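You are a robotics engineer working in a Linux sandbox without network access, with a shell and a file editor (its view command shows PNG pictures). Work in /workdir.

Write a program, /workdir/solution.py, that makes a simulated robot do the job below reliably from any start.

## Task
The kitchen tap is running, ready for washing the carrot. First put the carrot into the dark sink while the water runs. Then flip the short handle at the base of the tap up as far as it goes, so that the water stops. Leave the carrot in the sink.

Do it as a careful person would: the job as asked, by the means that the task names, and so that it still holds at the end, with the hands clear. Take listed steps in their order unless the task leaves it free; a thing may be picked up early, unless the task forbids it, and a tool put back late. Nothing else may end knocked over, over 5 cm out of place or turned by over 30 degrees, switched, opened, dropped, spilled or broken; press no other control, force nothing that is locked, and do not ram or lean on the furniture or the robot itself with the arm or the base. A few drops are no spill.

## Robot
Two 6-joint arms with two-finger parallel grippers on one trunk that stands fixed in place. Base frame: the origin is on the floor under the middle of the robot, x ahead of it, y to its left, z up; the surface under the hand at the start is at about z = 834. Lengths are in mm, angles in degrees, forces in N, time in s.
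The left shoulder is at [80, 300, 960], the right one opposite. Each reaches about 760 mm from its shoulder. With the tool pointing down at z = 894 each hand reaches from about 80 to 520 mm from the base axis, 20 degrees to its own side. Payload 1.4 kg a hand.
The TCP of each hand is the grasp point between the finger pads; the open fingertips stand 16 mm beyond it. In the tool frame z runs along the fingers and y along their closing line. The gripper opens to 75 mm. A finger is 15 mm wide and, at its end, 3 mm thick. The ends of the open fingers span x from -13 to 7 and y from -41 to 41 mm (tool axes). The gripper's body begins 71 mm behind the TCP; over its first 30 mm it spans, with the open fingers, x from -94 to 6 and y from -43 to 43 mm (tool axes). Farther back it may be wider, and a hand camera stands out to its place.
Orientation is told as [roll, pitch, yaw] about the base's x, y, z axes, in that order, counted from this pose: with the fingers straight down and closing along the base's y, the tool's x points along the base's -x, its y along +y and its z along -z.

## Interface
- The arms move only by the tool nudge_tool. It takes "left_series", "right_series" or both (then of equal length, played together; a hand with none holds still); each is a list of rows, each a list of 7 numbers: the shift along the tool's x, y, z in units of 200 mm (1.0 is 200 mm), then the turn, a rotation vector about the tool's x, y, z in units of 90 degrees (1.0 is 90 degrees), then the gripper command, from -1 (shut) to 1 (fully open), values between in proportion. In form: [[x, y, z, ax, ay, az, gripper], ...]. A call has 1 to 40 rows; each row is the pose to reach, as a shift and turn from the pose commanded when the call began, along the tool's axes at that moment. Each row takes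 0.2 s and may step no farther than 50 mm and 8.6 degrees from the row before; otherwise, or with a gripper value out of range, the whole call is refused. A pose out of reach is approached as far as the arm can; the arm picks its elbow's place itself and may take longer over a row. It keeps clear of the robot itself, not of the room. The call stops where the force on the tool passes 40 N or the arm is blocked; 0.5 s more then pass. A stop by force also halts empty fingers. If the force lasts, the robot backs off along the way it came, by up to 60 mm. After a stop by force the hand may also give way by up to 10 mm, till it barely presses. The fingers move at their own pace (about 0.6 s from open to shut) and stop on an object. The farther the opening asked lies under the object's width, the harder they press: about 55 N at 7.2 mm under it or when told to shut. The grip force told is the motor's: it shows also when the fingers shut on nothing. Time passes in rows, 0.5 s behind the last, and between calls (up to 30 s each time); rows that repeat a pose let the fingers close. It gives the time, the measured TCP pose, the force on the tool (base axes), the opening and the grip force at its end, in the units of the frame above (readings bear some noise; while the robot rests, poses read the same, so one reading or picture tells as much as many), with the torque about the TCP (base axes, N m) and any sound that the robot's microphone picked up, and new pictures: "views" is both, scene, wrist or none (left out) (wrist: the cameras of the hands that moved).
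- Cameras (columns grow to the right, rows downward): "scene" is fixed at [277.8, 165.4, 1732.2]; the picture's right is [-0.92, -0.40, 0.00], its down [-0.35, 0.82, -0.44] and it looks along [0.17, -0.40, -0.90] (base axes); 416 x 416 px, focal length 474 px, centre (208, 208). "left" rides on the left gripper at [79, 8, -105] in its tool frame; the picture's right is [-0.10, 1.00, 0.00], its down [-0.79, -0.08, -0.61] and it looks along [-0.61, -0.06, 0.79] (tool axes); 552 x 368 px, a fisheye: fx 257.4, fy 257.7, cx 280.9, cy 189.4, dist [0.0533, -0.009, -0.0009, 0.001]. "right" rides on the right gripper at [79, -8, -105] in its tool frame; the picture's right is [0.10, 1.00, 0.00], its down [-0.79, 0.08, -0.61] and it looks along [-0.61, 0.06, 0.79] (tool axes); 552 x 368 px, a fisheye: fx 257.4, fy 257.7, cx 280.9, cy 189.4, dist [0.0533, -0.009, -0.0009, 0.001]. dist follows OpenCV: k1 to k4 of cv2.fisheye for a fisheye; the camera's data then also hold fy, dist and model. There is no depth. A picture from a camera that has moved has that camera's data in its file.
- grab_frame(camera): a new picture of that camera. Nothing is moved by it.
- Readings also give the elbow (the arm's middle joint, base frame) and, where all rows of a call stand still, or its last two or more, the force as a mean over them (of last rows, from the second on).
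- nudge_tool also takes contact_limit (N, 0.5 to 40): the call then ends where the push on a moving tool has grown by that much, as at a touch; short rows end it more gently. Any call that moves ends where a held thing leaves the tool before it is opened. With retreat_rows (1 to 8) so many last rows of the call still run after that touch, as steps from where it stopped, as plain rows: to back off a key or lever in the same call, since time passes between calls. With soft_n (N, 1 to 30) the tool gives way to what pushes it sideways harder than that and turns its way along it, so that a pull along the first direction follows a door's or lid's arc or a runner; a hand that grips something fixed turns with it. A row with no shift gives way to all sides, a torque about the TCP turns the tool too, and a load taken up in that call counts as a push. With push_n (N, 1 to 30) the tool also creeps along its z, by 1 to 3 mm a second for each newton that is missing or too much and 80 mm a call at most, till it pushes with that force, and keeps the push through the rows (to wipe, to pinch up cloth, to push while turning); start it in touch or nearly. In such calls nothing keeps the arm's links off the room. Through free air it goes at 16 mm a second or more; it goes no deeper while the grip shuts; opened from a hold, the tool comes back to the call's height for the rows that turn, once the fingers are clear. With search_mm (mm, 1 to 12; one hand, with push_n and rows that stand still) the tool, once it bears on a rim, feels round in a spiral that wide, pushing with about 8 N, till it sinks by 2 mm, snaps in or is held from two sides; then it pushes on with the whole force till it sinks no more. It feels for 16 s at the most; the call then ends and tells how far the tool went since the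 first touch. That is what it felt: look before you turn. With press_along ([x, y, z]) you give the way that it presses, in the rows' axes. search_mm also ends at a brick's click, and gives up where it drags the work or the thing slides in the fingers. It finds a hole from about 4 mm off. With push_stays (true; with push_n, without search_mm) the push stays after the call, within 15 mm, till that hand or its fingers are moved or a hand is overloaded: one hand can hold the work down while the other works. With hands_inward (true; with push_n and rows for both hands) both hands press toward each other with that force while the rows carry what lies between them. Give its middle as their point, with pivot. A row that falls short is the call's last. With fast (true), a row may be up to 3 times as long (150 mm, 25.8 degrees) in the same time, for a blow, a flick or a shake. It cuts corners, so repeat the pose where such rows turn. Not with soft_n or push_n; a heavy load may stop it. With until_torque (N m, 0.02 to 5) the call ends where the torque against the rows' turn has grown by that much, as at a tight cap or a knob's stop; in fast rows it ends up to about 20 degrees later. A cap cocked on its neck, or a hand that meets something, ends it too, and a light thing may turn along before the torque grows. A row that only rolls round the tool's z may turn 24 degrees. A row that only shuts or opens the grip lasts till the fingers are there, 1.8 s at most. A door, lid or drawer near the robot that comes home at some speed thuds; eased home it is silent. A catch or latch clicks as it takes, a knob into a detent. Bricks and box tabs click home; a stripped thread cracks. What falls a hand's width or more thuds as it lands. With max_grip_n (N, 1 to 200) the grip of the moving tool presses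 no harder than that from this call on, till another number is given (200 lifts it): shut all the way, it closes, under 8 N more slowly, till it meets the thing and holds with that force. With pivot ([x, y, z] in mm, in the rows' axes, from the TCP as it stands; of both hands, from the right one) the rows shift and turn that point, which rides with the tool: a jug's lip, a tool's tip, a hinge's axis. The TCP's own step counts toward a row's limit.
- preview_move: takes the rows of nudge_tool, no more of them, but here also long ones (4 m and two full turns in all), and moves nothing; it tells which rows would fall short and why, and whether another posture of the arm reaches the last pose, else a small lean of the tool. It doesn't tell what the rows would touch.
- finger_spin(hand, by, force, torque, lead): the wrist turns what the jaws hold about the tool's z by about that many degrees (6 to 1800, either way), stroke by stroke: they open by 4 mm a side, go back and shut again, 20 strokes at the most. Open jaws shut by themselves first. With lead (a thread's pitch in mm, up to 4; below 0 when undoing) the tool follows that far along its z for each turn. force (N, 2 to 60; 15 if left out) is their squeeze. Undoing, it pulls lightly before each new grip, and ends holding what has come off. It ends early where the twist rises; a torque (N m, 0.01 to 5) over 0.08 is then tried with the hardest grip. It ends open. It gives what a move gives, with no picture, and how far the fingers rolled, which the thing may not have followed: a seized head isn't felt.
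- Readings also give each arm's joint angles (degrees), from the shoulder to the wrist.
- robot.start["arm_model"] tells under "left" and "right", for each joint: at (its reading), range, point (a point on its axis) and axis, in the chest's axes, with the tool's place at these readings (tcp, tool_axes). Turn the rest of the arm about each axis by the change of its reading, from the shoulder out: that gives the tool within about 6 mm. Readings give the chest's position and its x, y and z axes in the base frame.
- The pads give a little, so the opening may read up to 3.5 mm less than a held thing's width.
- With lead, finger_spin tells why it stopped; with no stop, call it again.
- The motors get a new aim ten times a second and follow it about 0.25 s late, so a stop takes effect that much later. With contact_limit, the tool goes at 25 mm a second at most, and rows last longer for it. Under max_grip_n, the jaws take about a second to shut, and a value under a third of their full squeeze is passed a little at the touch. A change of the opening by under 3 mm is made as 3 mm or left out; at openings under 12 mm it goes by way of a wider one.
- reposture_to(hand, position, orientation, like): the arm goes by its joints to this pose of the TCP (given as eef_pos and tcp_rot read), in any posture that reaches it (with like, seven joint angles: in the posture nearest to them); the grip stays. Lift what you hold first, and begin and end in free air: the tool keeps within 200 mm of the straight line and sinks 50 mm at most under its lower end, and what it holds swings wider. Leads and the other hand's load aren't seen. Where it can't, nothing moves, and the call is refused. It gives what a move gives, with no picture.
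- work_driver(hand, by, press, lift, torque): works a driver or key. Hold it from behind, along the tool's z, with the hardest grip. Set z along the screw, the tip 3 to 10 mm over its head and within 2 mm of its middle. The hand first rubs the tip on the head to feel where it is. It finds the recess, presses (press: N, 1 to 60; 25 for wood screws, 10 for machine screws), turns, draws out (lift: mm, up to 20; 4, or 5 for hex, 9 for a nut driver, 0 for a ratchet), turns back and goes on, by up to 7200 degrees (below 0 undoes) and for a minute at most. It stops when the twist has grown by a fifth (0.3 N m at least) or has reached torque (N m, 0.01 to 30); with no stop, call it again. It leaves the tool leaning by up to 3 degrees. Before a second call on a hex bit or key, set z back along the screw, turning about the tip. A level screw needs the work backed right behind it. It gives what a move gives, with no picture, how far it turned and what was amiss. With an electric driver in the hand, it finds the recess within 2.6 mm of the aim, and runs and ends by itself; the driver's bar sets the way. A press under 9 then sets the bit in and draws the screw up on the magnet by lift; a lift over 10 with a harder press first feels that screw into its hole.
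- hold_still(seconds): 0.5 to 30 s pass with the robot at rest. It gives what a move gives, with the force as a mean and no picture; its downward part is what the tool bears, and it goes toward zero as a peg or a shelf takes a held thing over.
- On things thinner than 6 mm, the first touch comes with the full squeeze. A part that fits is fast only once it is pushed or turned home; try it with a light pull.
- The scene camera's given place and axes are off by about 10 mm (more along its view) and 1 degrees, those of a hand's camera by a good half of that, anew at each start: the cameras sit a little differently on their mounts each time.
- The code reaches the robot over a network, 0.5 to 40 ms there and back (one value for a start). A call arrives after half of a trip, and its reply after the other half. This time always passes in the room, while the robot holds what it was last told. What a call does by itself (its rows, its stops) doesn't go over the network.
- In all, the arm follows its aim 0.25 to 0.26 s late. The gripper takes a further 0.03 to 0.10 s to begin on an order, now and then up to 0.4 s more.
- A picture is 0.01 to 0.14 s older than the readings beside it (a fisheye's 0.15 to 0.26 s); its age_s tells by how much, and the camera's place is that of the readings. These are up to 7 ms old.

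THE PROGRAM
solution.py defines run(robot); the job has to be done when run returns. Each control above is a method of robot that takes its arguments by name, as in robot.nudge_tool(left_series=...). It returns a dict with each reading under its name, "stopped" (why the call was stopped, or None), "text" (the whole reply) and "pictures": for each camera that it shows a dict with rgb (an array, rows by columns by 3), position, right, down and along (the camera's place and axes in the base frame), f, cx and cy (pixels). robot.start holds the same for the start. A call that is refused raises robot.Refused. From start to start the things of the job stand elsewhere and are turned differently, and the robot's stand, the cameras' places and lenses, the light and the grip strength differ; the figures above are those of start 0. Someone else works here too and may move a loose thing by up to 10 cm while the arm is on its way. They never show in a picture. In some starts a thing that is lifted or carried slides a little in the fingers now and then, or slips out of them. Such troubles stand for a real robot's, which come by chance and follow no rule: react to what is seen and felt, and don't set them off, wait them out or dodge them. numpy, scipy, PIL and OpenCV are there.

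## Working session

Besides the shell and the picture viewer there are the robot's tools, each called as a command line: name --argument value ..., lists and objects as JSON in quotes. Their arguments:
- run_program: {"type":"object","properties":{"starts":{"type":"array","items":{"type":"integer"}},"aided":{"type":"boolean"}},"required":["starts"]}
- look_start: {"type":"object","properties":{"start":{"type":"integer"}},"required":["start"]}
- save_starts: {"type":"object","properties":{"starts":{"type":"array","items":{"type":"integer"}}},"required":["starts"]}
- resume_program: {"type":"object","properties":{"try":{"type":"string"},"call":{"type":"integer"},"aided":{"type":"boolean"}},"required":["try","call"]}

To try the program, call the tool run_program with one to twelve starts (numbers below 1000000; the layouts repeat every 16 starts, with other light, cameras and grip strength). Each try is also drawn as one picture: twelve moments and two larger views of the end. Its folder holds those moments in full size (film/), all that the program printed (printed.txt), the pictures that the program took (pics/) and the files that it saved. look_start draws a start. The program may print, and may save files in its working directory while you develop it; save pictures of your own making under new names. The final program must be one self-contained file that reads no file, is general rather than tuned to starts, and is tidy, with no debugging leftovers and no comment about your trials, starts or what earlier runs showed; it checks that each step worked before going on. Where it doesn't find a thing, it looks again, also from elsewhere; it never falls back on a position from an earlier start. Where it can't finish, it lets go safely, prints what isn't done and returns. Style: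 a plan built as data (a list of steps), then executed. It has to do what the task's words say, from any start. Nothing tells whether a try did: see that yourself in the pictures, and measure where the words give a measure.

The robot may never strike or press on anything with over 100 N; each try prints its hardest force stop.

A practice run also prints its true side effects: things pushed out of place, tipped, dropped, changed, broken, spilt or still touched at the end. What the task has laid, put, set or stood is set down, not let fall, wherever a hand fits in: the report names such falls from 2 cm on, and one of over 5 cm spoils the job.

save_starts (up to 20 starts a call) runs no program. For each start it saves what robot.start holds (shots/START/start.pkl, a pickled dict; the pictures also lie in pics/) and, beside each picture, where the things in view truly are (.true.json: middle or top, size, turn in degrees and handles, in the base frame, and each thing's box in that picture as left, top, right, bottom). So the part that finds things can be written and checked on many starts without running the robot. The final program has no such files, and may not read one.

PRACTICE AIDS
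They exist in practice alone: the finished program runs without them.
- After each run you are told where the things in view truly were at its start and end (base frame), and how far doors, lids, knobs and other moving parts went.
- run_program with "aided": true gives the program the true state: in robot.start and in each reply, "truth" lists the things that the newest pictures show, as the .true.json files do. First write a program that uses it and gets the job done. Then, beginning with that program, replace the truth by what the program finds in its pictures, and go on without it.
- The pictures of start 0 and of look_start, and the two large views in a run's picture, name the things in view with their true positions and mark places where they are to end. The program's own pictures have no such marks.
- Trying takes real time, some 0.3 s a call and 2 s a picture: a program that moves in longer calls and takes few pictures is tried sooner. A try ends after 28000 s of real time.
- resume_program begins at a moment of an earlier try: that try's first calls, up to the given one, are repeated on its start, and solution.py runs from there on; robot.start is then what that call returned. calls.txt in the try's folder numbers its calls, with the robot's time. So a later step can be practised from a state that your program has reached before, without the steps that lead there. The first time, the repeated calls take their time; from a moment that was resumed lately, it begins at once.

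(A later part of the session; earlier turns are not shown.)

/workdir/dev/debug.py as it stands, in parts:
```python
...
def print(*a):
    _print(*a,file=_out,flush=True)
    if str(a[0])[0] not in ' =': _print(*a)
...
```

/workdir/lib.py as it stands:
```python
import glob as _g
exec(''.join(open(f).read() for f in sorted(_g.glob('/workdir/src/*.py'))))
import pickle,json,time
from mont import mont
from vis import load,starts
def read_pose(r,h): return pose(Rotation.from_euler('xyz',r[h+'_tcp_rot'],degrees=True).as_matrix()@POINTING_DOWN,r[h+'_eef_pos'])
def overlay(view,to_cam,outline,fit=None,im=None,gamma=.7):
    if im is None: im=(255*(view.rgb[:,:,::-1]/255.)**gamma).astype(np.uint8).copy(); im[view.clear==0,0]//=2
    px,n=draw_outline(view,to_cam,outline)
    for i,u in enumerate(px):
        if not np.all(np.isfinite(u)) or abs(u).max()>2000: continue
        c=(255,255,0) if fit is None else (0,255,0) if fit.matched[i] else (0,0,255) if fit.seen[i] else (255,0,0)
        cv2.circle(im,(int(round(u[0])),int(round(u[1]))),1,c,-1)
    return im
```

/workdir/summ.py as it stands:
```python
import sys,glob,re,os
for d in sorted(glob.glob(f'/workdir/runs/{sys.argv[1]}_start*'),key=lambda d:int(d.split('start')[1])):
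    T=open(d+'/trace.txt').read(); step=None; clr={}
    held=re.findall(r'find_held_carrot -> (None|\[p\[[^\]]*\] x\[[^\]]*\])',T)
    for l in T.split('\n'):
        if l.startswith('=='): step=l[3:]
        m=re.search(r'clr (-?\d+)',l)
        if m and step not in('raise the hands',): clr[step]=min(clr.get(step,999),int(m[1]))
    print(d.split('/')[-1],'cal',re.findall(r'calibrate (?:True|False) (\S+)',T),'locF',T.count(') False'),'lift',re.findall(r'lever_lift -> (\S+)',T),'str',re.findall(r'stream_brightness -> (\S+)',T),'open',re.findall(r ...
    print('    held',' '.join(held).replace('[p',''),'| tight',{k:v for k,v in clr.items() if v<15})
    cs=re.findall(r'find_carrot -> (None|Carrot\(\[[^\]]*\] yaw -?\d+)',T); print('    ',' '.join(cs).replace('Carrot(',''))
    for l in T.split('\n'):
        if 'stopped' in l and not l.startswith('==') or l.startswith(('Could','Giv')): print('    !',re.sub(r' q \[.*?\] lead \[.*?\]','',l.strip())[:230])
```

run_program --starts '[1004,1028,1037,7001,7003,7005,7006,7008,7009,7010,7014,7015]'

```text
start 1004: the program ran to its end; ended at 124 s after 73 calls; force stops 0; side effects: none; picture: runs/029_start1004/film.png
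truly, at the start (base frame, mm): carrot middle [509.0, -223.0, 850.0], turned -25.0 degrees; sink top [574.0, 118.0, 661.0], turned -90.0 degrees; kitchen tap lever middle [722.0, 68.0, 883.0], turned to 35.0 degrees (shut 0.0, open 35.0); laundry soap bottle middle [515.0, 458.0, 916.0], turned -80.0 degrees; air freshener pot middle [535.0, 570.0, 990.0], turned -90.0 degrees; sink plug middle [650.0, -50.0, 676.0], turned -90.0 degrees; middle fridge door middle [359.0, -604.0, 834.0], turned to 0.0 degrees (shut 0.0, open 92.0); pothos plant middle [640.0, 588.0, 1116.0], turned -90.0 degrees; kitchen tap spout middle [698.0, 43.0, 1072.0], turned to 0.0 degrees (shut 0.0, open -45.0); left sink cabinet door middle [329.0, 331.0, 448.0], turned to 0.0 degrees (shut 0.0, open 90.0)
truly, at the end (base frame, mm): carrot middle [662.0, 61.0, 676.0], turned 62.0 degrees; sink top [574.0, 118.0, 661.0], turned -90.0 degrees; kitchen tap lever middle [728.0, 73.0, 903.0], turned to 0.0 degrees (shut 0.0, open 35.0); laundry soap bottle middle [515.0, 458.0, 916.0], turned -80.0 degrees; air freshener pot middle [535.0, 570.0, 990.0], turned -90.0 degrees; middle fridge door middle [359.0, -604.0, 834.0], turned to 0.0 degrees (shut 0.0, open 92.0)
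truly, parts that move: kitchen tap lever turns from 0 (shut) to 35 (open) degrees: 35 at the start, -0 to 35 on the way, 0 at the end; middle fridge door turns from 0 (shut) to 92 (open) degrees: 0 at the start, 0 to 0 on the way, 0 at the end; kitchen tap spout turns from 0 (shut) to -45 (open) degrees: 0 at the start, 0 to 0 on the way, 0 at the end; left sink cabinet door turns from 0 (shut) to 90 (open) degrees: 0 at the start, 0 to 0 on the way, 0 at the end; right sink cabinet door turns from 0 (shut) to 90 (open) degrees: 0 at the start, 0 to 0 on the way, 0 at the end; chiller drawer slides from 0 (shut) to 271 (open) mm: 0 at the start, 0 to 0 on the way, 0 at the end
The carrot lies in the sink and the tap is shut.

start 1028: the program ran to its end; ended at 125 s after 71 calls; force stops 0; side effects: none; picture: runs/029_start1028/film.png
truly, at the start (base frame, mm): carrot middle [489.0, -208.0, 850.0], turned 73.0 degrees; sink top [574.0, 118.0, 661.0], turned -90.0 degrees; kitchen tap lever middle [722.0, 68.0, 883.0], turned to 35.0 degrees (shut 0.0, open 35.0); laundry soap bottle middle [515.0, 458.0, 916.0], turned -80.0 degrees; air freshener pot middle [535.0, 570.0, 990.0], turned -90.0 degrees; sink plug middle [650.0, -50.0, 676.0], turned -90.0 degrees; middle fridge door middle [359.0, -604.0, 834.0], turned to 0.0 degrees (shut 0.0, open 92.0); pothos plant middle [640.0, 588.0, 1116.0], turned -90.0 degrees; kitchen tap spout middle [698.0, 43.0, 1072.0], turned to 0.0 degrees (shut 0.0, open -45.0); left sink cabinet door middle [329.0, 331.0, 448.0], turned to 0.0 degrees (shut 0.0, open 90.0)
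truly, at the end (base frame, mm): carrot middle [523.0, 58.0, 677.0], turned -76.0 degrees; sink top [574.0, 118.0, 661.0], turned -90.0 degrees; kitchen tap lever middle [728.0, 73.0, 903.0], turned to 0.0 degrees (shut 0.0, open 35.0); laundry soap bottle middle [515.0, 458.0, 916.0], turned -80.0 degrees; air freshener pot middle [535.0, 570.0, 990.0], turned -90.0 degrees; middle fridge door middle [359.0, -604.0, 834.0], turned to 0.0 degrees (shut 0.0, open 92.0)
truly, parts that move: kitchen tap lever turns from 0 (shut) to 35 (open) degrees: 35 at the start, -0 to 35 on the way, 0 at the end; middle fridge door turns from 0 (shut) to 92 (open) degrees: 0 at the start, 0 to 0 on the way, 0 at the end; kitchen tap spout turns from 0 (shut) to -45 (open) degrees: 0 at the start, 0 to 0 on the way, 0 at the end; left sink cabinet door turns from 0 (shut) to 90 (open) degrees: 0 at the start, 0 to 0 on the way, 0 at the end
The carrot lies in the sink and the tap is shut.

start 1037: the program ran to its end; ended at 126 s after 73 calls; force stops 0; side effects: none; picture: runs/029_start1037/film.png
truly, at the start (base frame, mm): carrot middle [541.0, -247.0, 851.0], turned -86.0 degrees; sink top [524.0, 68.0, 661.0], turned -90.0 degrees; kitchen tap lever middle [672.0, 18.0, 883.0], turned to 35.0 degrees (shut 0.0, open 35.0); laundry soap bottle middle [465.0, 408.0, 916.0], turned -80.0 degrees; air freshener pot middle [485.0, 520.0, 990.0], turned -90.0 degrees; middle fridge door middle [309.0, -654.0, 834.0], turned to 0.0 degrees (shut 0.0, open 92.0); pothos plant middle [590.0, 538.0, 1116.0], turned -90.0 degrees; sink plug middle [600.0, -100.0, 676.0], turned -90.0 degrees; kitchen tap spout middle [648.0, -7.0, 1072.0], turned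 to 0.0 degrees (shut 0.0, open -45.0)
truly, at the end (base frame, mm): carrot middle [506.0, 51.0, 677.0], turned -62.0 degrees; sink top [524.0, 68.0, 661.0], turned -90.0 degrees; kitchen tap lever middle [678.0, 23.0, 903.0], turned to 0.0 degrees (shut 0.0, open 35.0); laundry soap bottle middle [465.0, 408.0, 916.0], turned -80.0 degrees; air freshener pot middle [485.0, 520.0, 990.0], turned -90.0 degrees; middle fridge door middle [309.0, -654.0, 834.0], turned to 0.0 degrees (shut 0.0, open 92.0)
truly, parts that move: kitchen tap lever turns from 0 (shut) to 35 (open) degrees: 35 at the start, -0 to 35 on the way, 0 at the end; middle fridge door turns from 0 (shut) to 92 (open) degrees: 0 at the start, 0 to 0 on the way, 0 at the end; kitchen tap spout turns from 0 (shut) to -45 (open) degrees: 0 at the start, 0 to 0 on the way, 0 at the end
The carrot lies in the sink and the tap is shut.

start 7001: the program ran to its end; ended at 126 s after 70 calls; force stops 0; side effects: none; picture: runs/029_start7001/film.png
truly, at the start (base frame, mm): carrot middle [531.0, -257.0, 850.0], turned 159.0 degrees; sink top [574.0, 118.0, 661.0], turned -90.0 degrees; kitchen tap lever middle [722.0, 68.0, 883.0], turned to 35.0 degrees (shut 0.0, open 35.0); laundry soap bottle middle [515.0, 458.0, 916.0], turned -80.0 degrees; air freshener pot middle [535.0, 570.0, 990.0], turned -90.0 degrees; sink plug middle [650.0, -50.0, 676.0], turned -90.0 degrees; middle fridge door middle [359.0, -604.0, 834.0], turned to 0.0 degrees (shut 0.0, open 92.0); pothos plant middle [640.0, 588.0, 1116.0], turned -90.0 degrees; kitchen tap spout middle [698.0, 43.0, 1072.0], turned to 0.0 degrees (shut 0.0, open -45.0); left sink cabinet door middle [329.0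, 331.0, 448.0], turned to 0.0 degrees (shut 0.0, open 90.0)
truly, at the end (base frame, mm): carrot middle [544.0, 166.0, 677.0], turned -100.0 degrees; sink top [574.0, 118.0, 661.0], turned -90.0 degrees; kitchen tap lever middle [728.0, 73.0, 903.0], turned to 0.0 degrees (shut 0.0, open 35.0); laundry soap bottle middle [515.0, 458.0, 916.0], turned -80.0 degrees; air freshener pot middle [535.0, 570.0, 990.0], turned -90.0 degrees; middle fridge door middle [359.0, -604.0, 834.0], turned to 0.0 degrees (shut 0.0, open 92.0)
truly, parts that move: kitchen tap lever turns from 0 (shut) to 35 (open) degrees: 35 at the start, -0 to 35 on the way, 0 at the end; middle fridge door turns from 0 (shut) to 92 (open) degrees: 0 at the start, 0 to 0 on the way, 0 at the end; kitchen tap spout turns from 0 (shut) to -45 (open) degrees: 0 at the start, 0 to 0 on the way, 0 at the end; left sink cabinet door turns from 0 (shut) to 90 (open) degrees: 0 at the start, 0 to 0 on the way, 0 at the end; right sink cabinet door turns from 0 (shut) to 90 (open) degrees: 0 at the start, 0 to 0 on the way, 0 at the end
The carrot lies in the sink and the tap is shut.

start 7003: the program ran to its end; ended at 121 s after 71 calls; force stops 0; side effects: none; picture: runs/029_start7003/film.png
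truly, at the start (base frame, mm): carrot middle [447.0, -224.0, 850.0], turned 151.0 degrees; sink top [574.0, 118.0, 661.0], turned -90.0 degrees; kitchen tap lever middle [722.0, 68.0, 883.0], turned to 35.0 degrees (shut 0.0, open 35.0); laundry soap bottle middle [515.0, 458.0, 916.0], turned -80.0 degrees; air freshener pot middle [535.0, 570.0, 990.0], turned -90.0 degrees; sink plug middle [650.0, -50.0, 676.0], turned -90.0 degrees; middle fridge door middle [359.0, -604.0, 834.0], turned to 0.0 degrees (shut 0.0, open 92.0); pothos plant middle [640.0, 588.0, 1116.0], turned -90.0 degrees; kitchen tap spout middle [698.0, 43.0, 1072.0], turned to 0.0 degrees (shut 0.0, open -45.0); left sink cabinet door middle [329.0, 331.0, 448.0], turned to 0.0 degrees (shut 0.0, open 90.0)
truly, at the end (base frame, mm): carrot middle [546.0, -6.0, 677.0], turned 106.0 degrees; sink top [574.0, 118.0, 661.0], turned -90.0 degrees; kitchen tap lever middle [728.0, 73.0, 903.0], turned to 0.0 degrees (shut 0.0, open 35.0); laundry soap bottle middle [515.0, 458.0, 916.0], turned -80.0 degrees; air freshener pot middle [535.0, 570.0, 990.0], turned -90.0 degrees; middle fridge door middle [359.0, -604.0, 834.0], turned to 0.0 degrees (shut 0.0, open 92.0)
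truly, parts that move: kitchen tap lever turns from 0 (shut) to 35 (open) degrees: 35 at the start, -0 to 35 on the way, 0 at the end; middle fridge door turns from 0 (shut) to 92 (open) degrees: 0 at the start, 0 to 0 on the way, 0 at the end; kitchen tap spout turns from 0 (shut) to -45 (open) degrees: 0 at the start, 0 to 0 on the way, 0 at the end; left sink cabinet door turns from 0 (shut) to 90 (open) degrees: 0 at the start, 0 to 0 on the way, 0 at the end; right sink cabinet door turns from 0 (shut) to 90 (open) degrees: 0 at the start, 0 to 0 on the way, 0 at the end
The carrot lies in the sink and the tap is shut.

start 7005: the program ran to its end; ended at 125 s after 72 calls; force stops 0; side effects: none; picture: runs/029_start7005/film.png
truly, at the start (base frame, mm): carrot middle [541.0, -247.0, 851.0], turned -86.0 degrees; sink top [524.0, 68.0, 661.0], turned -90.0 degrees; kitchen tap lever middle [672.0, 18.0, 883.0], turned to 35.0 degrees (shut 0.0, open 35.0); laundry soap bottle middle [465.0, 408.0, 916.0], turned -80.0 degrees; air freshener pot middle [485.0, 520.0, 990.0], turned -90.0 degrees; middle fridge door middle [309.0, -654.0, 834.0], turned to 0.0 degrees (shut 0.0, open 92.0); pothos plant middle [590.0, 538.0, 1116.0], turned -90.0 degrees; sink plug middle [600.0, -100.0, 676.0], turned -90.0 degrees; kitchen tap spout middle [648.0, -7.0, 1072.0], turned to 0.0 degrees (shut 0.0, open -45.0)
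truly, at the end (base frame, mm): carrot middle [481.0, 18.0, 677.0], turned 90.0 degrees; sink top [524.0, 68.0, 661.0], turned -90.0 degrees; kitchen tap lever middle [678.0, 23.0, 903.0], turned to 0.0 degrees (shut 0.0, open 35.0); laundry soap bottle middle [465.0, 408.0, 916.0], turned -80.0 degrees; air freshener pot middle [485.0, 520.0, 990.0], turned -90.0 degrees; middle fridge door middle [309.0, -654.0, 834.0], turned to 0.0 degrees (shut 0.0, open 92.0)
truly, parts that move: kitchen tap lever turns from 0 (shut) to 35 (open) degrees: 35 at the start, -0 to 35 on the way, 0 at the end; middle fridge door turns from 0 (shut) to 92 (open) degrees: 0 at the start, 0 to 0 on the way, 0 at the end; kitchen tap spout turns from 0 (shut) to -45 (open) degrees: 0 at the start, 0 to 0 on the way, 0 at the end
The carrot lies in the sink and the tap is shut.

start 7006: the program ran to its end; ended at 122 s after 71 calls; force stops 0; side effects: none; picture: runs/029_start7006/film.png
truly, at the start (base frame, mm): carrot middle [455.0, -241.0, 850.0], turned 43.0 degrees; sink top [524.0, 68.0, 661.0], turned -90.0 degrees; kitchen tap lever middle [672.0, 18.0, 883.0], turned to 35.0 degrees (shut 0.0, open 35.0); laundry soap bottle middle [465.0, 408.0, 916.0], turned -80.0 degrees; air freshener pot middle [485.0, 520.0, 990.0], turned -90.0 degrees; pothos plant middle [590.0, 538.0, 1116.0], turned -90.0 degrees; middle fridge door middle [309.0, -654.0, 834.0], turned to 0.0 degrees (shut 0.0, open 92.0); sink plug middle [600.0, -100.0, 676.0], turned -90.0 degrees; kitchen tap spout middle [648.0, -7.0, 1072.0], turned to 0.0 degrees (shut 0.0, open -45.0)
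truly, at the end (base frame, mm): carrot middle [507.0, 46.0, 677.0], turned -64.0 degrees; sink top [524.0, 68.0, 661.0], turned -90.0 degrees; kitchen tap lever middle [678.0, 23.0, 903.0], turned to 0.0 degrees (shut 0.0, open 35.0); laundry soap bottle middle [465.0, 408.0, 916.0], turned -80.0 degrees; air freshener pot middle [485.0, 520.0, 990.0], turned -90.0 degrees; middle fridge door middle [309.0, -654.0, 834.0], turned to 0.0 degrees (shut 0.0, open 92.0)
truly, parts that move: kitchen tap lever turns from 0 (shut) to 35 (open) degrees: 35 at the start, -0 to 35 on the way, 0 at the end; middle fridge door turns from 0 (shut) to 92 (open) degrees: 0 at the start, 0 to 0 on the way, 0 at the end; kitchen tap spout turns from 0 (shut) to -45 (open) degrees: 0 at the start, 0 to 0 on the way, 0 at the end; right sink cabinet door turns from 0 (shut) to 90 (open) degrees: 0 at the start, 0 to 0 on the way, 0 at the end; left sink cabinet door turns from 0 (shut) to 90 (open) degrees: 0 at the start, 0 to 0 on the way, 0 at the end
The carrot lies in the sink and the tap is shut.

start 7008: the program ran to its end; ended at 125 s after 73 calls; force stops 0; side effects: none; picture: runs/029_start7008/film.png
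truly, at the start (base frame, mm): carrot middle [456.0, -312.0, 850.0], turned 162.0 degrees; sink top [524.0, -32.0, 661.0], turned -90.0 degrees; kitchen tap lever middle [672.0, -82.0, 883.0], turned to 35.0 degrees (shut 0.0, open 35.0); laundry soap bottle middle [465.0, 308.0, 916.0], turned -80.0 degrees; air freshener pot middle [485.0, 420.0, 990.0], turned -90.0 degrees; sink plug middle [600.0, -200.0, 676.0], turned -90.0 degrees; pothos plant middle [590.0, 438.0, 1116.0], turned -90.0 degrees; kitchen tap spout middle [648.0, -107.0, 1072.0], turned to 0.0 degrees (shut 0.0, open -45.0)
truly, at the end (base frame, mm): carrot middle [474.0, 43.0, 677.0], turned -84.0 degrees; sink top [524.0, -32.0, 661.0], turned -90.0 degrees; kitchen tap lever middle [678.0, -77.0, 903.0], turned to 0.0 degrees (shut 0.0, open 35.0); laundry soap bottle middle [465.0, 308.0, 916.0], turned -80.0 degrees; air freshener pot middle [485.0, 420.0, 990.0], turned -90.0 degrees; pothos plant middle [590.0, 438.0, 1116.0], turned -90.0 degrees
truly, parts that move: kitchen tap lever turns from 0 (shut) to 35 (open) degrees: 35 at the start, -0 to 35 on the way, 0 at the end; kitchen tap spout turns from 0 (shut) to -45 (open) degrees: 0 at the start, 0 to 0 on the way, 0 at the end; right sink cabinet door turns from 0 (shut) to 90 (open) degrees: 0 at the start, 0 to 0 on the way, 0 at the end; left sink cabinet door turns from 0 (shut) to 90 (open) degrees: 0 at the start, 0 to 0 on the way, 0 at the end
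The carrot lies in the sink and the tap is shut.

start 7009: the program ran to its end; ended at 125 s after 72 calls; force stops 0; side effects: none; picture: runs/029_start7009/film.png
truly, at the start (base frame, mm): carrot middle [414.0, -204.0, 850.0], turned -122.0 degrees; sink top [574.0, 118.0, 661.0], turned -90.0 degrees; kitchen tap lever middle [722.0, 68.0, 883.0], turned to 35.0 degrees (shut 0.0, open 35.0); laundry soap bottle middle [515.0, 458.0, 916.0], turned -80.0 degrees; air freshener pot middle [535.0, 570.0, 990.0], turned -90.0 degrees; sink plug middle [650.0, -50.0, 676.0], turned -90.0 degrees; middle fridge door middle [359.0, -604.0, 834.0], turned to 0.0 degrees (shut 0.0, open 92.0); pothos plant middle [640.0, 588.0, 1116.0], turned -90.0 degrees; kitchen tap spout middle [698.0, 43.0, 1072.0], turned to 0.0 degrees (shut 0.0, open -45.0); left sink cabinet door middle [329.0, 331.0, 448.0], turned to 0.0 degrees (shut 0.0, open 90.0)
truly, at the end (base frame, mm): carrot middle [530.0, 22.0, 677.0], turned 98.0 degrees; sink top [574.0, 118.0, 661.0], turned -90.0 degrees; kitchen tap lever middle [728.0, 73.0, 903.0], turned to 0.0 degrees (shut 0.0, open 35.0); laundry soap bottle middle [515.0, 458.0, 916.0], turned -80.0 degrees; air freshener pot middle [535.0, 570.0, 990.0], turned -90.0 degrees; middle fridge door middle [359.0, -604.0, 834.0], turned to 0.0 degrees (shut 0.0, open 92.0)
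truly, parts that move: kitchen tap lever turns from 0 (shut) to 35 (open) degrees: 35 at the start, -0 to 35 on the way, 0 at the end; middle fridge door turns from 0 (shut) to 92 (open) degrees: 0 at the start, 0 to 0 on the way, 0 at the end; kitchen tap spout turns from 0 (shut) to -45 (open) degrees: 0 at the start, 0 to 0 on the way, 0 at the end; left sink cabinet door turns from 0 (shut) to 90 (open) degrees: 0 at the start, 0 to 0 on the way, 0 at the end; right sink cabinet door turns from 0 (shut) to 90 (open) degrees: 0 at the start, 0 to 0 on the way, 0 at the end
The carrot lies in the sink and the tap is shut.

start 7010: the program ran to its end; ended at 133 s after 74 calls; force stops 0; side effects: none; picture: runs/029_start7010/film.png
truly, at the start (base frame, mm): carrot middle [402.0, -237.0, 850.0], turned -36.0 degrees; sink top [574.0, 118.0, 661.0], turned -90.0 degrees; kitchen tap lever middle [722.0, 68.0, 883.0], turned to 35.0 degrees (shut 0.0, open 35.0); laundry soap bottle middle [515.0, 458.0, 916.0], turned -80.0 degrees; air freshener pot middle [535.0, 570.0, 990.0], turned -90.0 degrees; sink plug middle [650.0, -50.0, 676.0], turned -90.0 degrees; middle fridge door middle [359.0, -604.0, 834.0], turned to 0.0 degrees (shut 0.0, open 92.0); pothos plant middle [640.0, 588.0, 1116.0], turned -90.0 degrees; kitchen tap spout middle [698.0, 43.0, 1072.0], turned to 0.0 degrees (shut 0.0, open -45.0); left sink cabinet door middle [329.0, 331.0, 448.0], turned to 0.0 degrees (shut 0.0, open 90.0)
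truly, at the end (base frame, mm): carrot middle [543.0, 15.0, 677.0], turned 101.0 degrees; sink top [574.0, 118.0, 661.0], turned -90.0 degrees; kitchen tap lever middle [728.0, 73.0, 903.0], turned to 0.0 degrees (shut 0.0, open 35.0); laundry soap bottle middle [515.0, 458.0, 916.0], turned -80.0 degrees; air freshener pot middle [535.0, 570.0, 990.0], turned -90.0 degrees; middle fridge door middle [359.0, -604.0, 834.0], turned to 0.0 degrees (shut 0.0, open 92.0)
truly, parts that move: kitchen tap lever turns from 0 (shut) to 35 (open) degrees: 35 at the start, -0 to 35 on the way, 0 at the end; middle fridge door turns from 0 (shut) to 92 (open) degrees: 0 at the start, 0 to 0 on the way, 0 at the end; kitchen tap spout turns from 0 (shut) to -45 (open) degrees: 0 at the start, 0 to 0 on the way, 0 at the end; left sink cabinet door turns from 0 (shut) to 90 (open) degrees: 0 at the start, 0 to 0 on the way, 0 at the end; right sink cabinet door turns from 0 (shut) to 90 (open) degrees: 0 at the start, 0 to 0 on the way, 0 at the end
The carrot lies in the sink and the tap is shut.

start 7014: the program ran to its end; ended at 124 s after 71 calls; force stops 0; side effects: none; picture: runs/029_start7014/film.png
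truly, at the start (base frame, mm): carrot middle [516.0, -216.0, 850.0], turned -8.0 degrees; sink top [524.0, 68.0, 661.0], turned -90.0 degrees; kitchen tap lever middle [672.0, 18.0, 883.0], turned to 35.0 degrees (shut 0.0, open 35.0); laundry soap bottle middle [465.0, 408.0, 916.0], turned -80.0 degrees; air freshener pot middle [485.0, 520.0, 990.0], turned -90.0 degrees; middle fridge door middle [309.0, -654.0, 834.0], turned to 0.0 degrees (shut 0.0, open 92.0); pothos plant middle [590.0, 538.0, 1116.0], turned -90.0 degrees; sink plug middle [600.0, -100.0, 676.0], turned -90.0 degrees; kitchen tap spout middle [648.0, -7.0, 1072.0], turned to 0.0 degrees (shut 0.0, open -45.0)
truly, at the end (base frame, mm): carrot middle [471.0, 2.0, 677.0], turned 89.0 degrees; sink top [524.0, 68.0, 661.0], turned -90.0 degrees; kitchen tap lever middle [678.0, 23.0, 903.0], turned to 0.0 degrees (shut 0.0, open 35.0); laundry soap bottle middle [465.0, 408.0, 916.0], turned -80.0 degrees; air freshener pot middle [485.0, 520.0, 990.0], turned -90.0 degrees; middle fridge door middle [309.0, -654.0, 834.0], turned to 0.0 degrees (shut 0.0, open 92.0)
truly, parts that move: kitchen tap lever turns from 0 (shut) to 35 (open) degrees: 35 at the start, -0 to 35 on the way, 0 at the end; middle fridge door turns from 0 (shut) to 92 (open) degrees: 0 at the start, 0 to 0 on the way, 0 at the end; kitchen tap spout turns from 0 (shut) to -45 (open) degrees: 0 at the start, 0 to 0 on the way, 0 at the end; right sink cabinet door turns from 0 (shut) to 90 (open) degrees: 0 at the start, 0 to 0 on the way, 0 at the end; left sink cabinet door turns from 0 (shut) to 90 (open) degrees: 0 at the start, 0 to 0 on the way, 0 at the end
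The carrot lies in the sink and the tap is shut.

start 7015: the program ran to its end; ended at 123 s after 71 calls; force stops 0; side effects: none; picture: runs/029_start7015/film.png
truly, at the start (base frame, mm): carrot middle [443.0, -375.0, 850.0], turned -13.0 degrees; sink top [524.0, 18.0, 661.0], turned -90.0 degrees; kitchen tap lever middle [672.0, -32.0, 883.0], turned to 35.0 degrees (shut 0.0, open 35.0); laundry soap bottle middle [465.0, 358.0, 916.0], turned -80.0 degrees; air freshener pot middle [485.0, 470.0, 990.0], turned -90.0 degrees; sink plug middle [600.0, -150.0, 676.0], turned -90.0 degrees; pothos plant middle [590.0, 488.0, 1116.0], turned -90.0 degrees; kitchen tap spout middle [648.0, -57.0, 1072.0], turned to 0.0 degrees (shut 0.0, open -45.0); middle fridge door middle [309.0, -704.0, 834.0], turned to 0.0 degrees (shut 0.0, open 92.0); chiller drawer middle [493.0, -689.0, 750.0], slid to 0.0 (shut 0.0, open 271.0); left sink cabinet door middle [279.0, 231.0, 448.0], turned to 0.0 degrees (shut 0.0, open 90.0)
truly, at the end (base frame, mm): carrot middle [514.0, -80.0, 677.0], turned 68.0 degrees; sink top [524.0, 18.0, 661.0], turned -90.0 degrees; kitchen tap lever middle [678.0, -27.0, 903.0], turned to 0.0 degrees (shut 0.0, open 35.0); laundry soap bottle middle [465.0, 358.0, 916.0], turned -80.0 degrees; air freshener pot middle [485.0, 470.0, 990.0], turned -90.0 degrees; pothos plant middle [590.0, 488.0, 1116.0], turned -90.0 degrees
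truly, parts that move: kitchen tap lever turns from 0 (shut) to 35 (open) degrees: 35 at the start, -0 to 35 on the way, 0 at the end; kitchen tap spout turns from 0 (shut) to -45 (open) degrees: 0 at the start, 0 to 0 on the way, 0 at the end; middle fridge door turns from 0 (shut) to 92 (open) degrees: 0 at the start, 0 to 0 on the way, 0 at the end; chiller drawer slides from 0 (shut) to 271 (open) mm: 0 at the start, 0 to 0 on the way, 0 at the end; left sink cabinet door turns from 0 (shut) to 90 (open) degrees: 0 at the start, 0 to 0 on the way, 0 at the end; right sink cabinet door turns from 0 (shut) to 90 (open) degrees: 0 at the start, 0 to 0 on the way, 0 at the end
The carrot lies in the sink and the tap is shut.
```

```bash
cd /workdir && python summ.py 029 | cut -c1-260; cat runs/029_start1004/printed.txt | head
```

```text
029_start1004 cal ['0.93', '0.88'] locF 0 lift ['0.00', '35.00'] str ['1.06', '0.02'] open ['58', '58']
    held [3.2 -0.0 7.2] x[-9.2 0.1 4.0] [7.6 0.4 7.4] x[-9.6 -0.0 2.6] | tight {}
     [-42.7 -349.8 848.3] yaw -25 [-43.1 -350.3 848.3] yaw -26 [110.7 -21.3 675.3] yaw 55
029_start1028 cal ['0.91', '0.96'] locF 0 lift ['1.50', '36.00'] str ['1.10', '0.03'] open ['58', '58']
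    held [2.0 -0.6 3.5] x[-10.0 0.1 0.4] [3.6 -0.8 3.8] x[-10.0 0.2 0.2] | tight {'lift the lever': 13}
     [-74.0 -297.6 848.3] yaw 72 [-74.9 -299.3 848.3] yaw 71 [-43.0 -82.9 675.3] yaw -77
029_start1037 cal ['0.93', '0.88'] locF 0 lift ['0.50', '35.00'] str ['1.02', '0.01'] open ['58', '58']
    held [-0.7 -0.6 6.3] x[-10.0 0.5 -0.2] [5.8 -1.5 5.5] x[-10.0 0.4 -0.4] | tight {}
     [16.9 -331.7 848.3] yaw -87 [19.7 -338.1 848.3] yaw -88 [-3.1 -33.4 675.3] yaw -62
029_start7001 cal ['0.95', '0.89'] locF 0 lift ['0.00', '35.00'] str ['1.09', '0.01'] open ['58', '58']
    held [-3.4 0.1 6.3] x[8.6 -0.2 -5.2] [-3.2 -0.7 4.5] x[8.3 0.1 -5.6] | tight {}
     [-71.3 -364.0 848.3] yaw 158 [-72.7 -363.7 848.3] yaw 157 [-27.7 43.5 675.3] yaw -101
029_start7003 cal ['0.86', '0.95'] locF 0 lift ['0.50', '36.50'] str ['1.09', '0.01'] open ['58', '58']
    held [1.8 -0.1 3.3] x[9.8 -0.1 -1.8] [1.8 -0.5 2.1] x[9.8 -0.1 -2.1] | tight {'lift the lever': 13}
     [-150.7 -327.7 848.3] yaw 150 [-150.6 -327.5 848.3] yaw 149 [-36.9 -90.2 675.3] yaw 105
029_start7005 cal ['0.90', '0.88'] locF 0 lift ['0.50', '35.00'] str ['1.07', '-0.00'] open ['58', '58']
    held [1.1 -0.1 5.6] x[-10.0 0.1 0.5] [2.9 -0.4 5.8] x[-10.0 -0.0 0.3] | tight {}
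     [16.6 -335.6 848.3] yaw -88 [21.2 -342.1 848.3] yaw -87 [-39.7 -15.4 675.3] yaw 89
029_start7006 cal ['0.93', '0.93'] locF 0 lift ['0.50', '35.00'] str ['1.07', '0.00'] open ['58', '58']
    held [0.7 0.5 3.0] x[-10.0 -0.2 0.1] [4.2 0.8 3.1] x[-10.0 -0.1 0.2] | tight {}
     [-49.2 -290.7 848.3] yaw 42 [-47.0 -288.6 848.3] yaw 43 [-5.6 -39.1 675.3] yaw -64
029_start7008 cal ['0.94', '0.91'] locF 0 lift ['0.50', '34.00'] str ['1.11', '0.00'] open ['58', '58']
    held [5.3 0.7 0.8] x[9.9 -0.4 -1.7] [4.4 0.6 0.2] x[9.9 -0.4 -1.1] | tight {}
     [-95.2 -270.0 848.3] yaw 161 [-94.0 -271.4 848.3] yaw 161 [-41.2 55.1 675.3] yaw -85
029_start7009 cal ['0.93', '0.94'] locF 0 lift ['0.50', '35.00'] str ['1.07', '0.02'] open ['58', '58']
    held [12.0 0.4 5.3] x[10.0 0.1 0.2] [12.7 0.5 4.9] x[10.0 0.1 0.4] | tight {'lift the lever': 14}
     [-172.9 -346.3 848.3] yaw -121 [-173.7 -346.6 848.3] yaw -122 [-41.6 -60.0 675.3] yaw 97
029_start7010 cal ['0.90', '0.96'] locF 0 lift ['0.50', '35.50'] str ['1.08', '0.01'] open ['58', '58']
    held [1.6 -1.5 10.3] x[10.0 -0.0 -0.1] [1.9 0.1 10.8] x[10.0 -0.5 0.5] | tight {'lift the lever': 14}
     [-145.1 -372.0 848.3] yaw -36 [-146.1 -370.4 848.3] yaw -36 [-33.0 -70.0 675.3] yaw 100
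029_start7014 cal ['0.94', '0.95'] locF 0 lift ['0.50', '35.00'] str ['1.06', '0.02'] open ['58', '58']
    held [3.2 0.6 3.0] x[-10.0 -0.1 0.5] [4.2 0.5 3.4] x[-10.0 -0.2 0.0] | tight {}
     [12.6 -287.1 848.3] yaw -8 [21.9 -286.9 848.3] yaw -8 [-48.7 -30.5 675.3] yaw 89
029_start7015 cal ['0.94', '0.91'] locF 0 lift ['0.50', '35.50'] str ['1.08', '0.00'] open ['43', '43']
    held [-7.7 0.4 7.8] x[-10.0 -0.4 -0.1] [-7.4 0.1 8.1] x[-10.0 -0.5 -0.4] | tight {'lift the lever': 14}
     [-60.0 -397.5 848.3] yaw -15 [-54.9 -398.3 848.3] yaw -14 [1.1 -61.1 675.3] yaw 68
The carrot lies in the sink and the tap is shut.
```

View /workdir/runs/029_start1004/film.png

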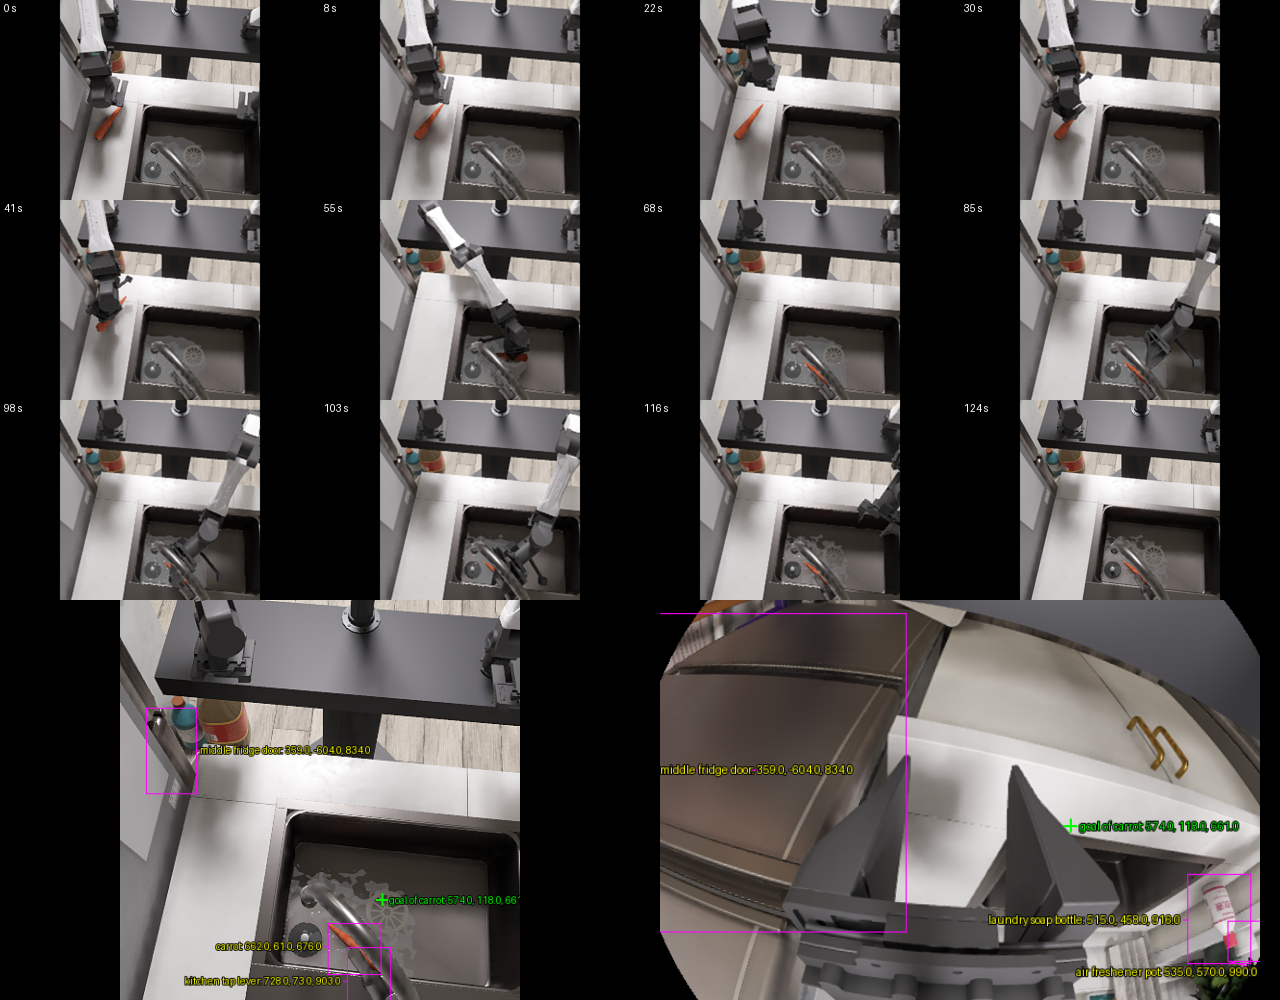

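```bash
cd /workdir && sed -n '/carry it into/,/draw the right/p' runs/029_start1004/trace.txt | cut -c1-190; cat > t23.py <<'E'
import glob,re,sys,numpy as np
for d in sorted(sum((glob.glob(f'runs/{a}_start*') for a in sys.argv[1:]),[])):
    T=open(d+'/trace.txt').read()
    rel=re.findall(r'choose_release -> \[p\[([^\]]*)\] x\[[^\]]*\] z\[([^\]]*)\]',T); c=re.findall(r'find_carrot -> Carrot\(\[([^\]]*)\]',T)
    if not rel: continue
    r=np.array(rel[-1][0].split(),float); c=np.array(c[-1].split(),float)
    print(d[5:],r,c,'moved %.0f'%np.linalg.norm((r-c)[:2]),'z axis',rel[-1][1])
E
python t23.py 029 017
```

```text
== carry it into the sink
    choose_release -> [p[-11.5 6.8 689.0] x[0.5 -8.4 -5.3] z[3.7 5.1 -7.7]]
      r t50 n25 at [-14.6 6.4 721.6] q [41.0 84.0 34.0 25.0 -8.0 -42.0] lead [0.1 0.9 -1.3 -0.2 -0.5 -0.4] F [-12.0 -10.0 4.0] w 25.7 clr 36  
    find_held_carrot -> [p[7.6 0.4 7.4] x[-9.6 -0.0 2.6] z[-2.6 -0.2 -9.6]]
    choose_release -> [p[3.0 -3.7 691.3] x[2.1 -8.9 -4.0] z[4.3 4.6 -7.8]]
== set it down
      r t53 n6 at [2.3 -6.1 700.6] q [41.0 88.0 31.0 23.0 -4.0 -54.0] lead [0.1 1.2 -1.7 -0.0 0.4 -0.5] F [-1.0 -1.0 1.0] w 25.7 clr 27  
      r t54 n2 at [2.5 -5.5 692.8] q [41.0 89.0 29.0 23.0 -3.0 -54.0] lead [0.1 0.8 -1.1 -0.2 0.3 -0.6] F [5.0 4.0 0.0] w 25.7 clr 25  
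      r t54 n2 at [2.9 -4.7 692.4] q [41.0 90.0 28.0 23.0 -3.0 -54.0] lead [-0.0 1.5 -1.1 -0.7 0.1 -0.6] F [-3.0 -2.0 3.0] w 25.7 clr 25  
      r t55 n2 at [3.4 -5.4 692.0] q [41.0 90.0 28.0 23.0 -3.0 -54.0] lead [-0.1 2.2 -1.1 -1.3 0.0 -0.5] F [-2.0 -3.0 4.0] w 25.7 clr 26  
      r t56 n2 at [2.8 -5.3 692.8] q [41.0 90.0 28.0 24.0 -4.0 -54.0] lead [-0.0 0.1 0.0 -0.3 0.1 0.0] F [4.0 3.0 -1.0] w 25.7 clr 26  
      r t57 n1 at [5.9 -2.9 700.4] q [41.0 90.0 27.0 24.0 -3.0 -54.0] lead [-0.0 0.3 1.1 -0.8 -0.1 -0.0] F [-6.0 -5.0 2.0] w 49.7 clr 28  
      r t59 n8 at [-21.6 -31.5 742.4] q [41.0 68.0 62.0 12.0 -3.0 -54.0] lead [-0.2 -1.0 0.4 -0.2 -0.3 -0.3] F [8.0 6.0 -3.0] w 49.7 clr 22  
== see it in the sink
    find_carrot -> Carrot([110.7 -21.3 675.3] yaw 55 m0.34 s0.69)
== draw the right arm back
017_start2000 [-48.7  52.1 677.6] [-46.   53.2 675.3] moved 3 z axis 0.0 1.0 -9.9
017_start2002 [-45.4 -67.8 681.7] [-35.3 -62.7 675.3] moved 11 z axis 1.4 1.4 -9.8
017_start2003 [-41.2 -19.  682.8] [-34.3 -12.7 675.3] moved 9 z axis 1.3 3.1 -9.4
017_start2004 [-48.2 -79.2 682.4] [-38.7 -80.  675.3] moved 10 z axis 1.0 0.5 -9.9
017_start2005 [ -7.1 -42.9 681.9] [ -4.6 -40.7 675.3] moved 3 z axis 1.2 -0.4 -9.9
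017_start2008 [-51.6 -90.5 680.6] [-50.2 -94.3 675.3] moved 4 z axis 0.3 -1.2 -9.9
017_start2010 [-54.3 -20.9 677.1] [-47.7 -17.  675.3] moved 8 z axis -0.0 0.1 -10.0
017_start2011 [-43.7 -90.  682.1] [-35.7 -92.6 675.3] moved 8 z axis 1.3 0.1 -9.9
017_start2014 [ -9.8 -40.8 682.6] [ -8.5 -38.3 675.3] moved 3 z axis 1.5 -0.7 -9.9
017_start2015 [-38.4 -88.3 681.7] [-30.9 -85.4 675.3] moved 8 z axis 1.6 -0.2 -9.9
017_start2017 [-41.5 -73.  681.9] [-40.7 -52.3 675.3] moved 21 z axis 1.7 1.0 -9.8
017_start2023 [ -3.2 -78.3 684.4] [  5.4 -64.5 675.3] moved 16 z axis 2.2 -1.3 -9.7
029_start1004 [  3.   -3.7 691.3] [110.7 -21.3 675.3] moved 109 z axis 4.3 4.6 -7.8
029_start1028 [-47.  -82.9 681.7] [-43.  -82.9 675.3] moved 4 z axis 1.1 0.2 -9.9
029_start1037 [ -6.9 -32.5 681.5] [ -3.1 -33.4 675.3] moved 4 z axis 1.7 0.2 -9.9
029_start7001 [-39.2   9.1 681.8] [-27.7  43.5 675.3] moved 36 z axis 2.4 5.9 -7.7
029_start7003 [-42.  -90.1 684.5] [-36.9 -90.2 675.3] moved 5 z axis 1.5 0.1 -9.9
029_start7005 [-47.  -33.9 682.2] [-39.7 -15.4 675.3] moved 20 z axis 0.8 1.4 -9.9
029_start7006 [ -9.5 -37.6 680.2] [ -5.6 -39.1 675.3] moved 4 z axis 1.4 -0.3 -9.9
029_start7008 [-48.   52.5 677.8] [-41.2  55.1 675.3] moved 7 z axis 0.1 1.1 -9.9
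029_start7009 [-41.6 -73.2 681.8] [-41.6 -60.  675.3] moved 13 z axis 1.7 1.0 -9.8
029_start7010 [-42.  -74.2 687. ] [-33.  -70.  675.3] moved 10 z axis 1.6 1.0 -9.8
029_start7014 [-53.  -35.  680.2] [-48.7 -30.5 675.3] moved 6 z axis 0.2 1.1 -9.9
029_start7015 [-12.2 -75.6 683.3] [  1.1 -61.1 675.3] moved 20 z axis 1.8 -0.7 -9.8
```

```bash
cd /workdir && for f in t4.py t5.py t5b.py t6.py; do echo "## $f"; cat $f | cut -c1-240; done
```

```text
## t4.py
from lib import *
np.set_printoptions(suppress=True,linewidth=200,precision=1)
class Fake:
    def __init__(s,st): s.pics=dict(st['pictures']); s.read={}
    def grab_frame(s,camera): return {'pictures':{camera:s.pics[camera]}}
def setup(s,side='right'):
    st,t=load(s); K=pose(np.eye(3),[*t['sink']['top'][:2],0]); a=Arm(Fake(st),dict(st),side,K)
    c=np.array(t['carrot']['centre'])-K[:3,3]+27*heading(t['carrot']['yaw']); c[2]=COUNTER_Z+CARROT_HEIGHT
    return a,Carrot(c,t['carrot']['yaw'],0,1),K
def put(a,T):
    P=posture(SWING_AXIS[a.side],joints_for(a.base,T)).tool
    a.readings[a.side+'_eef_pos']=P[:3,3]; a.readings[a.side+'_tcp_rot']=Rotation.from_matrix(P[:3,:3]@POINTING_DOWN).as_euler('xyz',degrees=True)
if __name__=='__main__':
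  a,_,_=setup(9)
  for q in ([9,45.5,55.4,72,4,15],[8.8,48.5,62.9,61,5,14],[9.5,45.5,55.7,72,5,15],[8.7,51.5,55.8,64,5,25],[5.1,25.3,85.3,57,-25,3],[4.7,35.2,72.3,57,-25,3],[8.5,55.8,41.5,58,-25,3],[9.6,62.6,32.8,58,-25,3]): print(q,clearance(posture(a.base
  a,_,_=setup(13); print(clearance(posture(a.base,np.array([-4.6,25.5,85,56.7,-27.9,2.7])),75))
  for s in range(16):
    a,car,K=setup(s); c=car.centre
    g,o=choose_grasp(a,car,20)[:2]; q=joints_for(a.base,g)
    rel=inverse(g)@carrot_frame(c,car.yaw)
    print(s,K[:2,3],'start clr %.0f'%clearance(a.parts,75,touching=True),c[:2],car.yaw,'| open',o,'q',q.round(),'clr %.0f'%clearance(posture(a.base,q),o,None,True),'hover %.0f'%clearance(posture(a.base,joints_for(a.base,backed_off(g,60))),o
## t5.py
from t4 import *
import sys
rng=np.random.default_rng(int(sys.argv[1])); out=[]
arms={s:setup(s) for s in range(16)}
while len(out)<int(sys.argv[2]):
    s=rng.integers(16); a,car,K=arms[s]
    c=car.centre+rng.uniform(30,100)*heading(rng.uniform(0,360)); yaw=car.yaw+rng.uniform(-20,20)
    pts=c+CARROT_ALONG[:,None]*heading(yaw)
    if np.any(pts[:,1]-CARROT_RADIUS<-425) or np.any(pts[:,0]<-274) or np.any(pts[:,1]>-217): continue
    put(a,pose(aimed(0,15),[-190,-280,1000]))
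    g,o=choose_grasp(a,Carrot(c,yaw,0,1),20)[:2]; q=joints_for(a.base,g); rel=inverse(g)@carrot_frame(c,yaw)
    h=joints_for(a.base,backed_off(g,60))
    clr=min(clearance(posture(a.base,q),o,None,True),clearance(posture(a.base,h),o)); over=max(overreach(q),overreach(h))
    skew=np.degrees(np.arcsin(abs(rel[1,0])))
    out.append((s,*c[:2],yaw,o,clr,over,*rel[:3,3],skew,np.degrees(np.arccos(-g[2,2]))))
np.save(f'tmp/feas{sys.argv[1]}.npy',out)
## t5b.py
import numpy as np
np.set_printoptions(suppress=True,linewidth=200,precision=0)
A=np.vstack([np.load(f'/workdir/tmp/feas{k}.npy') for k in (1,2)])
print('s x y yaw open clr over relx rely relz skew tilt')
bad=A[(A[:,5]<14)|(A[:,6]>0)|(A[:,9]>9)|(abs(A[:,7])>14)|(A[:,10]>15)]
print(len(A),len(bad)); print(bad[np.argsort(bad[:,2])])
## t6.py
from t4 import *
import sys
st,t=load(0)
for sx in [int(sys.argv[1]),int(sys.argv[1])+50]:
  for sy in (-132,-82,-32,18,68,118,168):
    K=pose(np.eye(3),[sx,sy,0]); a=Arm(Fake(st),dict(st),'right',K); l=Arm(Fake(st),dict(st),'left',K)
    a.load=pose(np.diag([-1.,1,-1]),[0,0,4.])
    r=choose_release(a); qr=joints_for(a.base,r); C=r@a.load
    h=choose_lever_hold(l); Q=[joints_for(l.base,T) for T in (backed_off(below_lever(h,0.),70),below_lever(h,0.),lifted(h,40),backed_off(lifted(h,35),60))]
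    print(sx,sy,'release',C[:3,3],'clr %.0f over %.0f'%(clearance(posture(a.base,qr),50,a.load,True),overreach(qr)),'| lever clr',[int(clearance(posture(l.base,q),56,None,True)) for q in Q],'over',[int(overreach(q)) for q in Q],Q[1].round()
```

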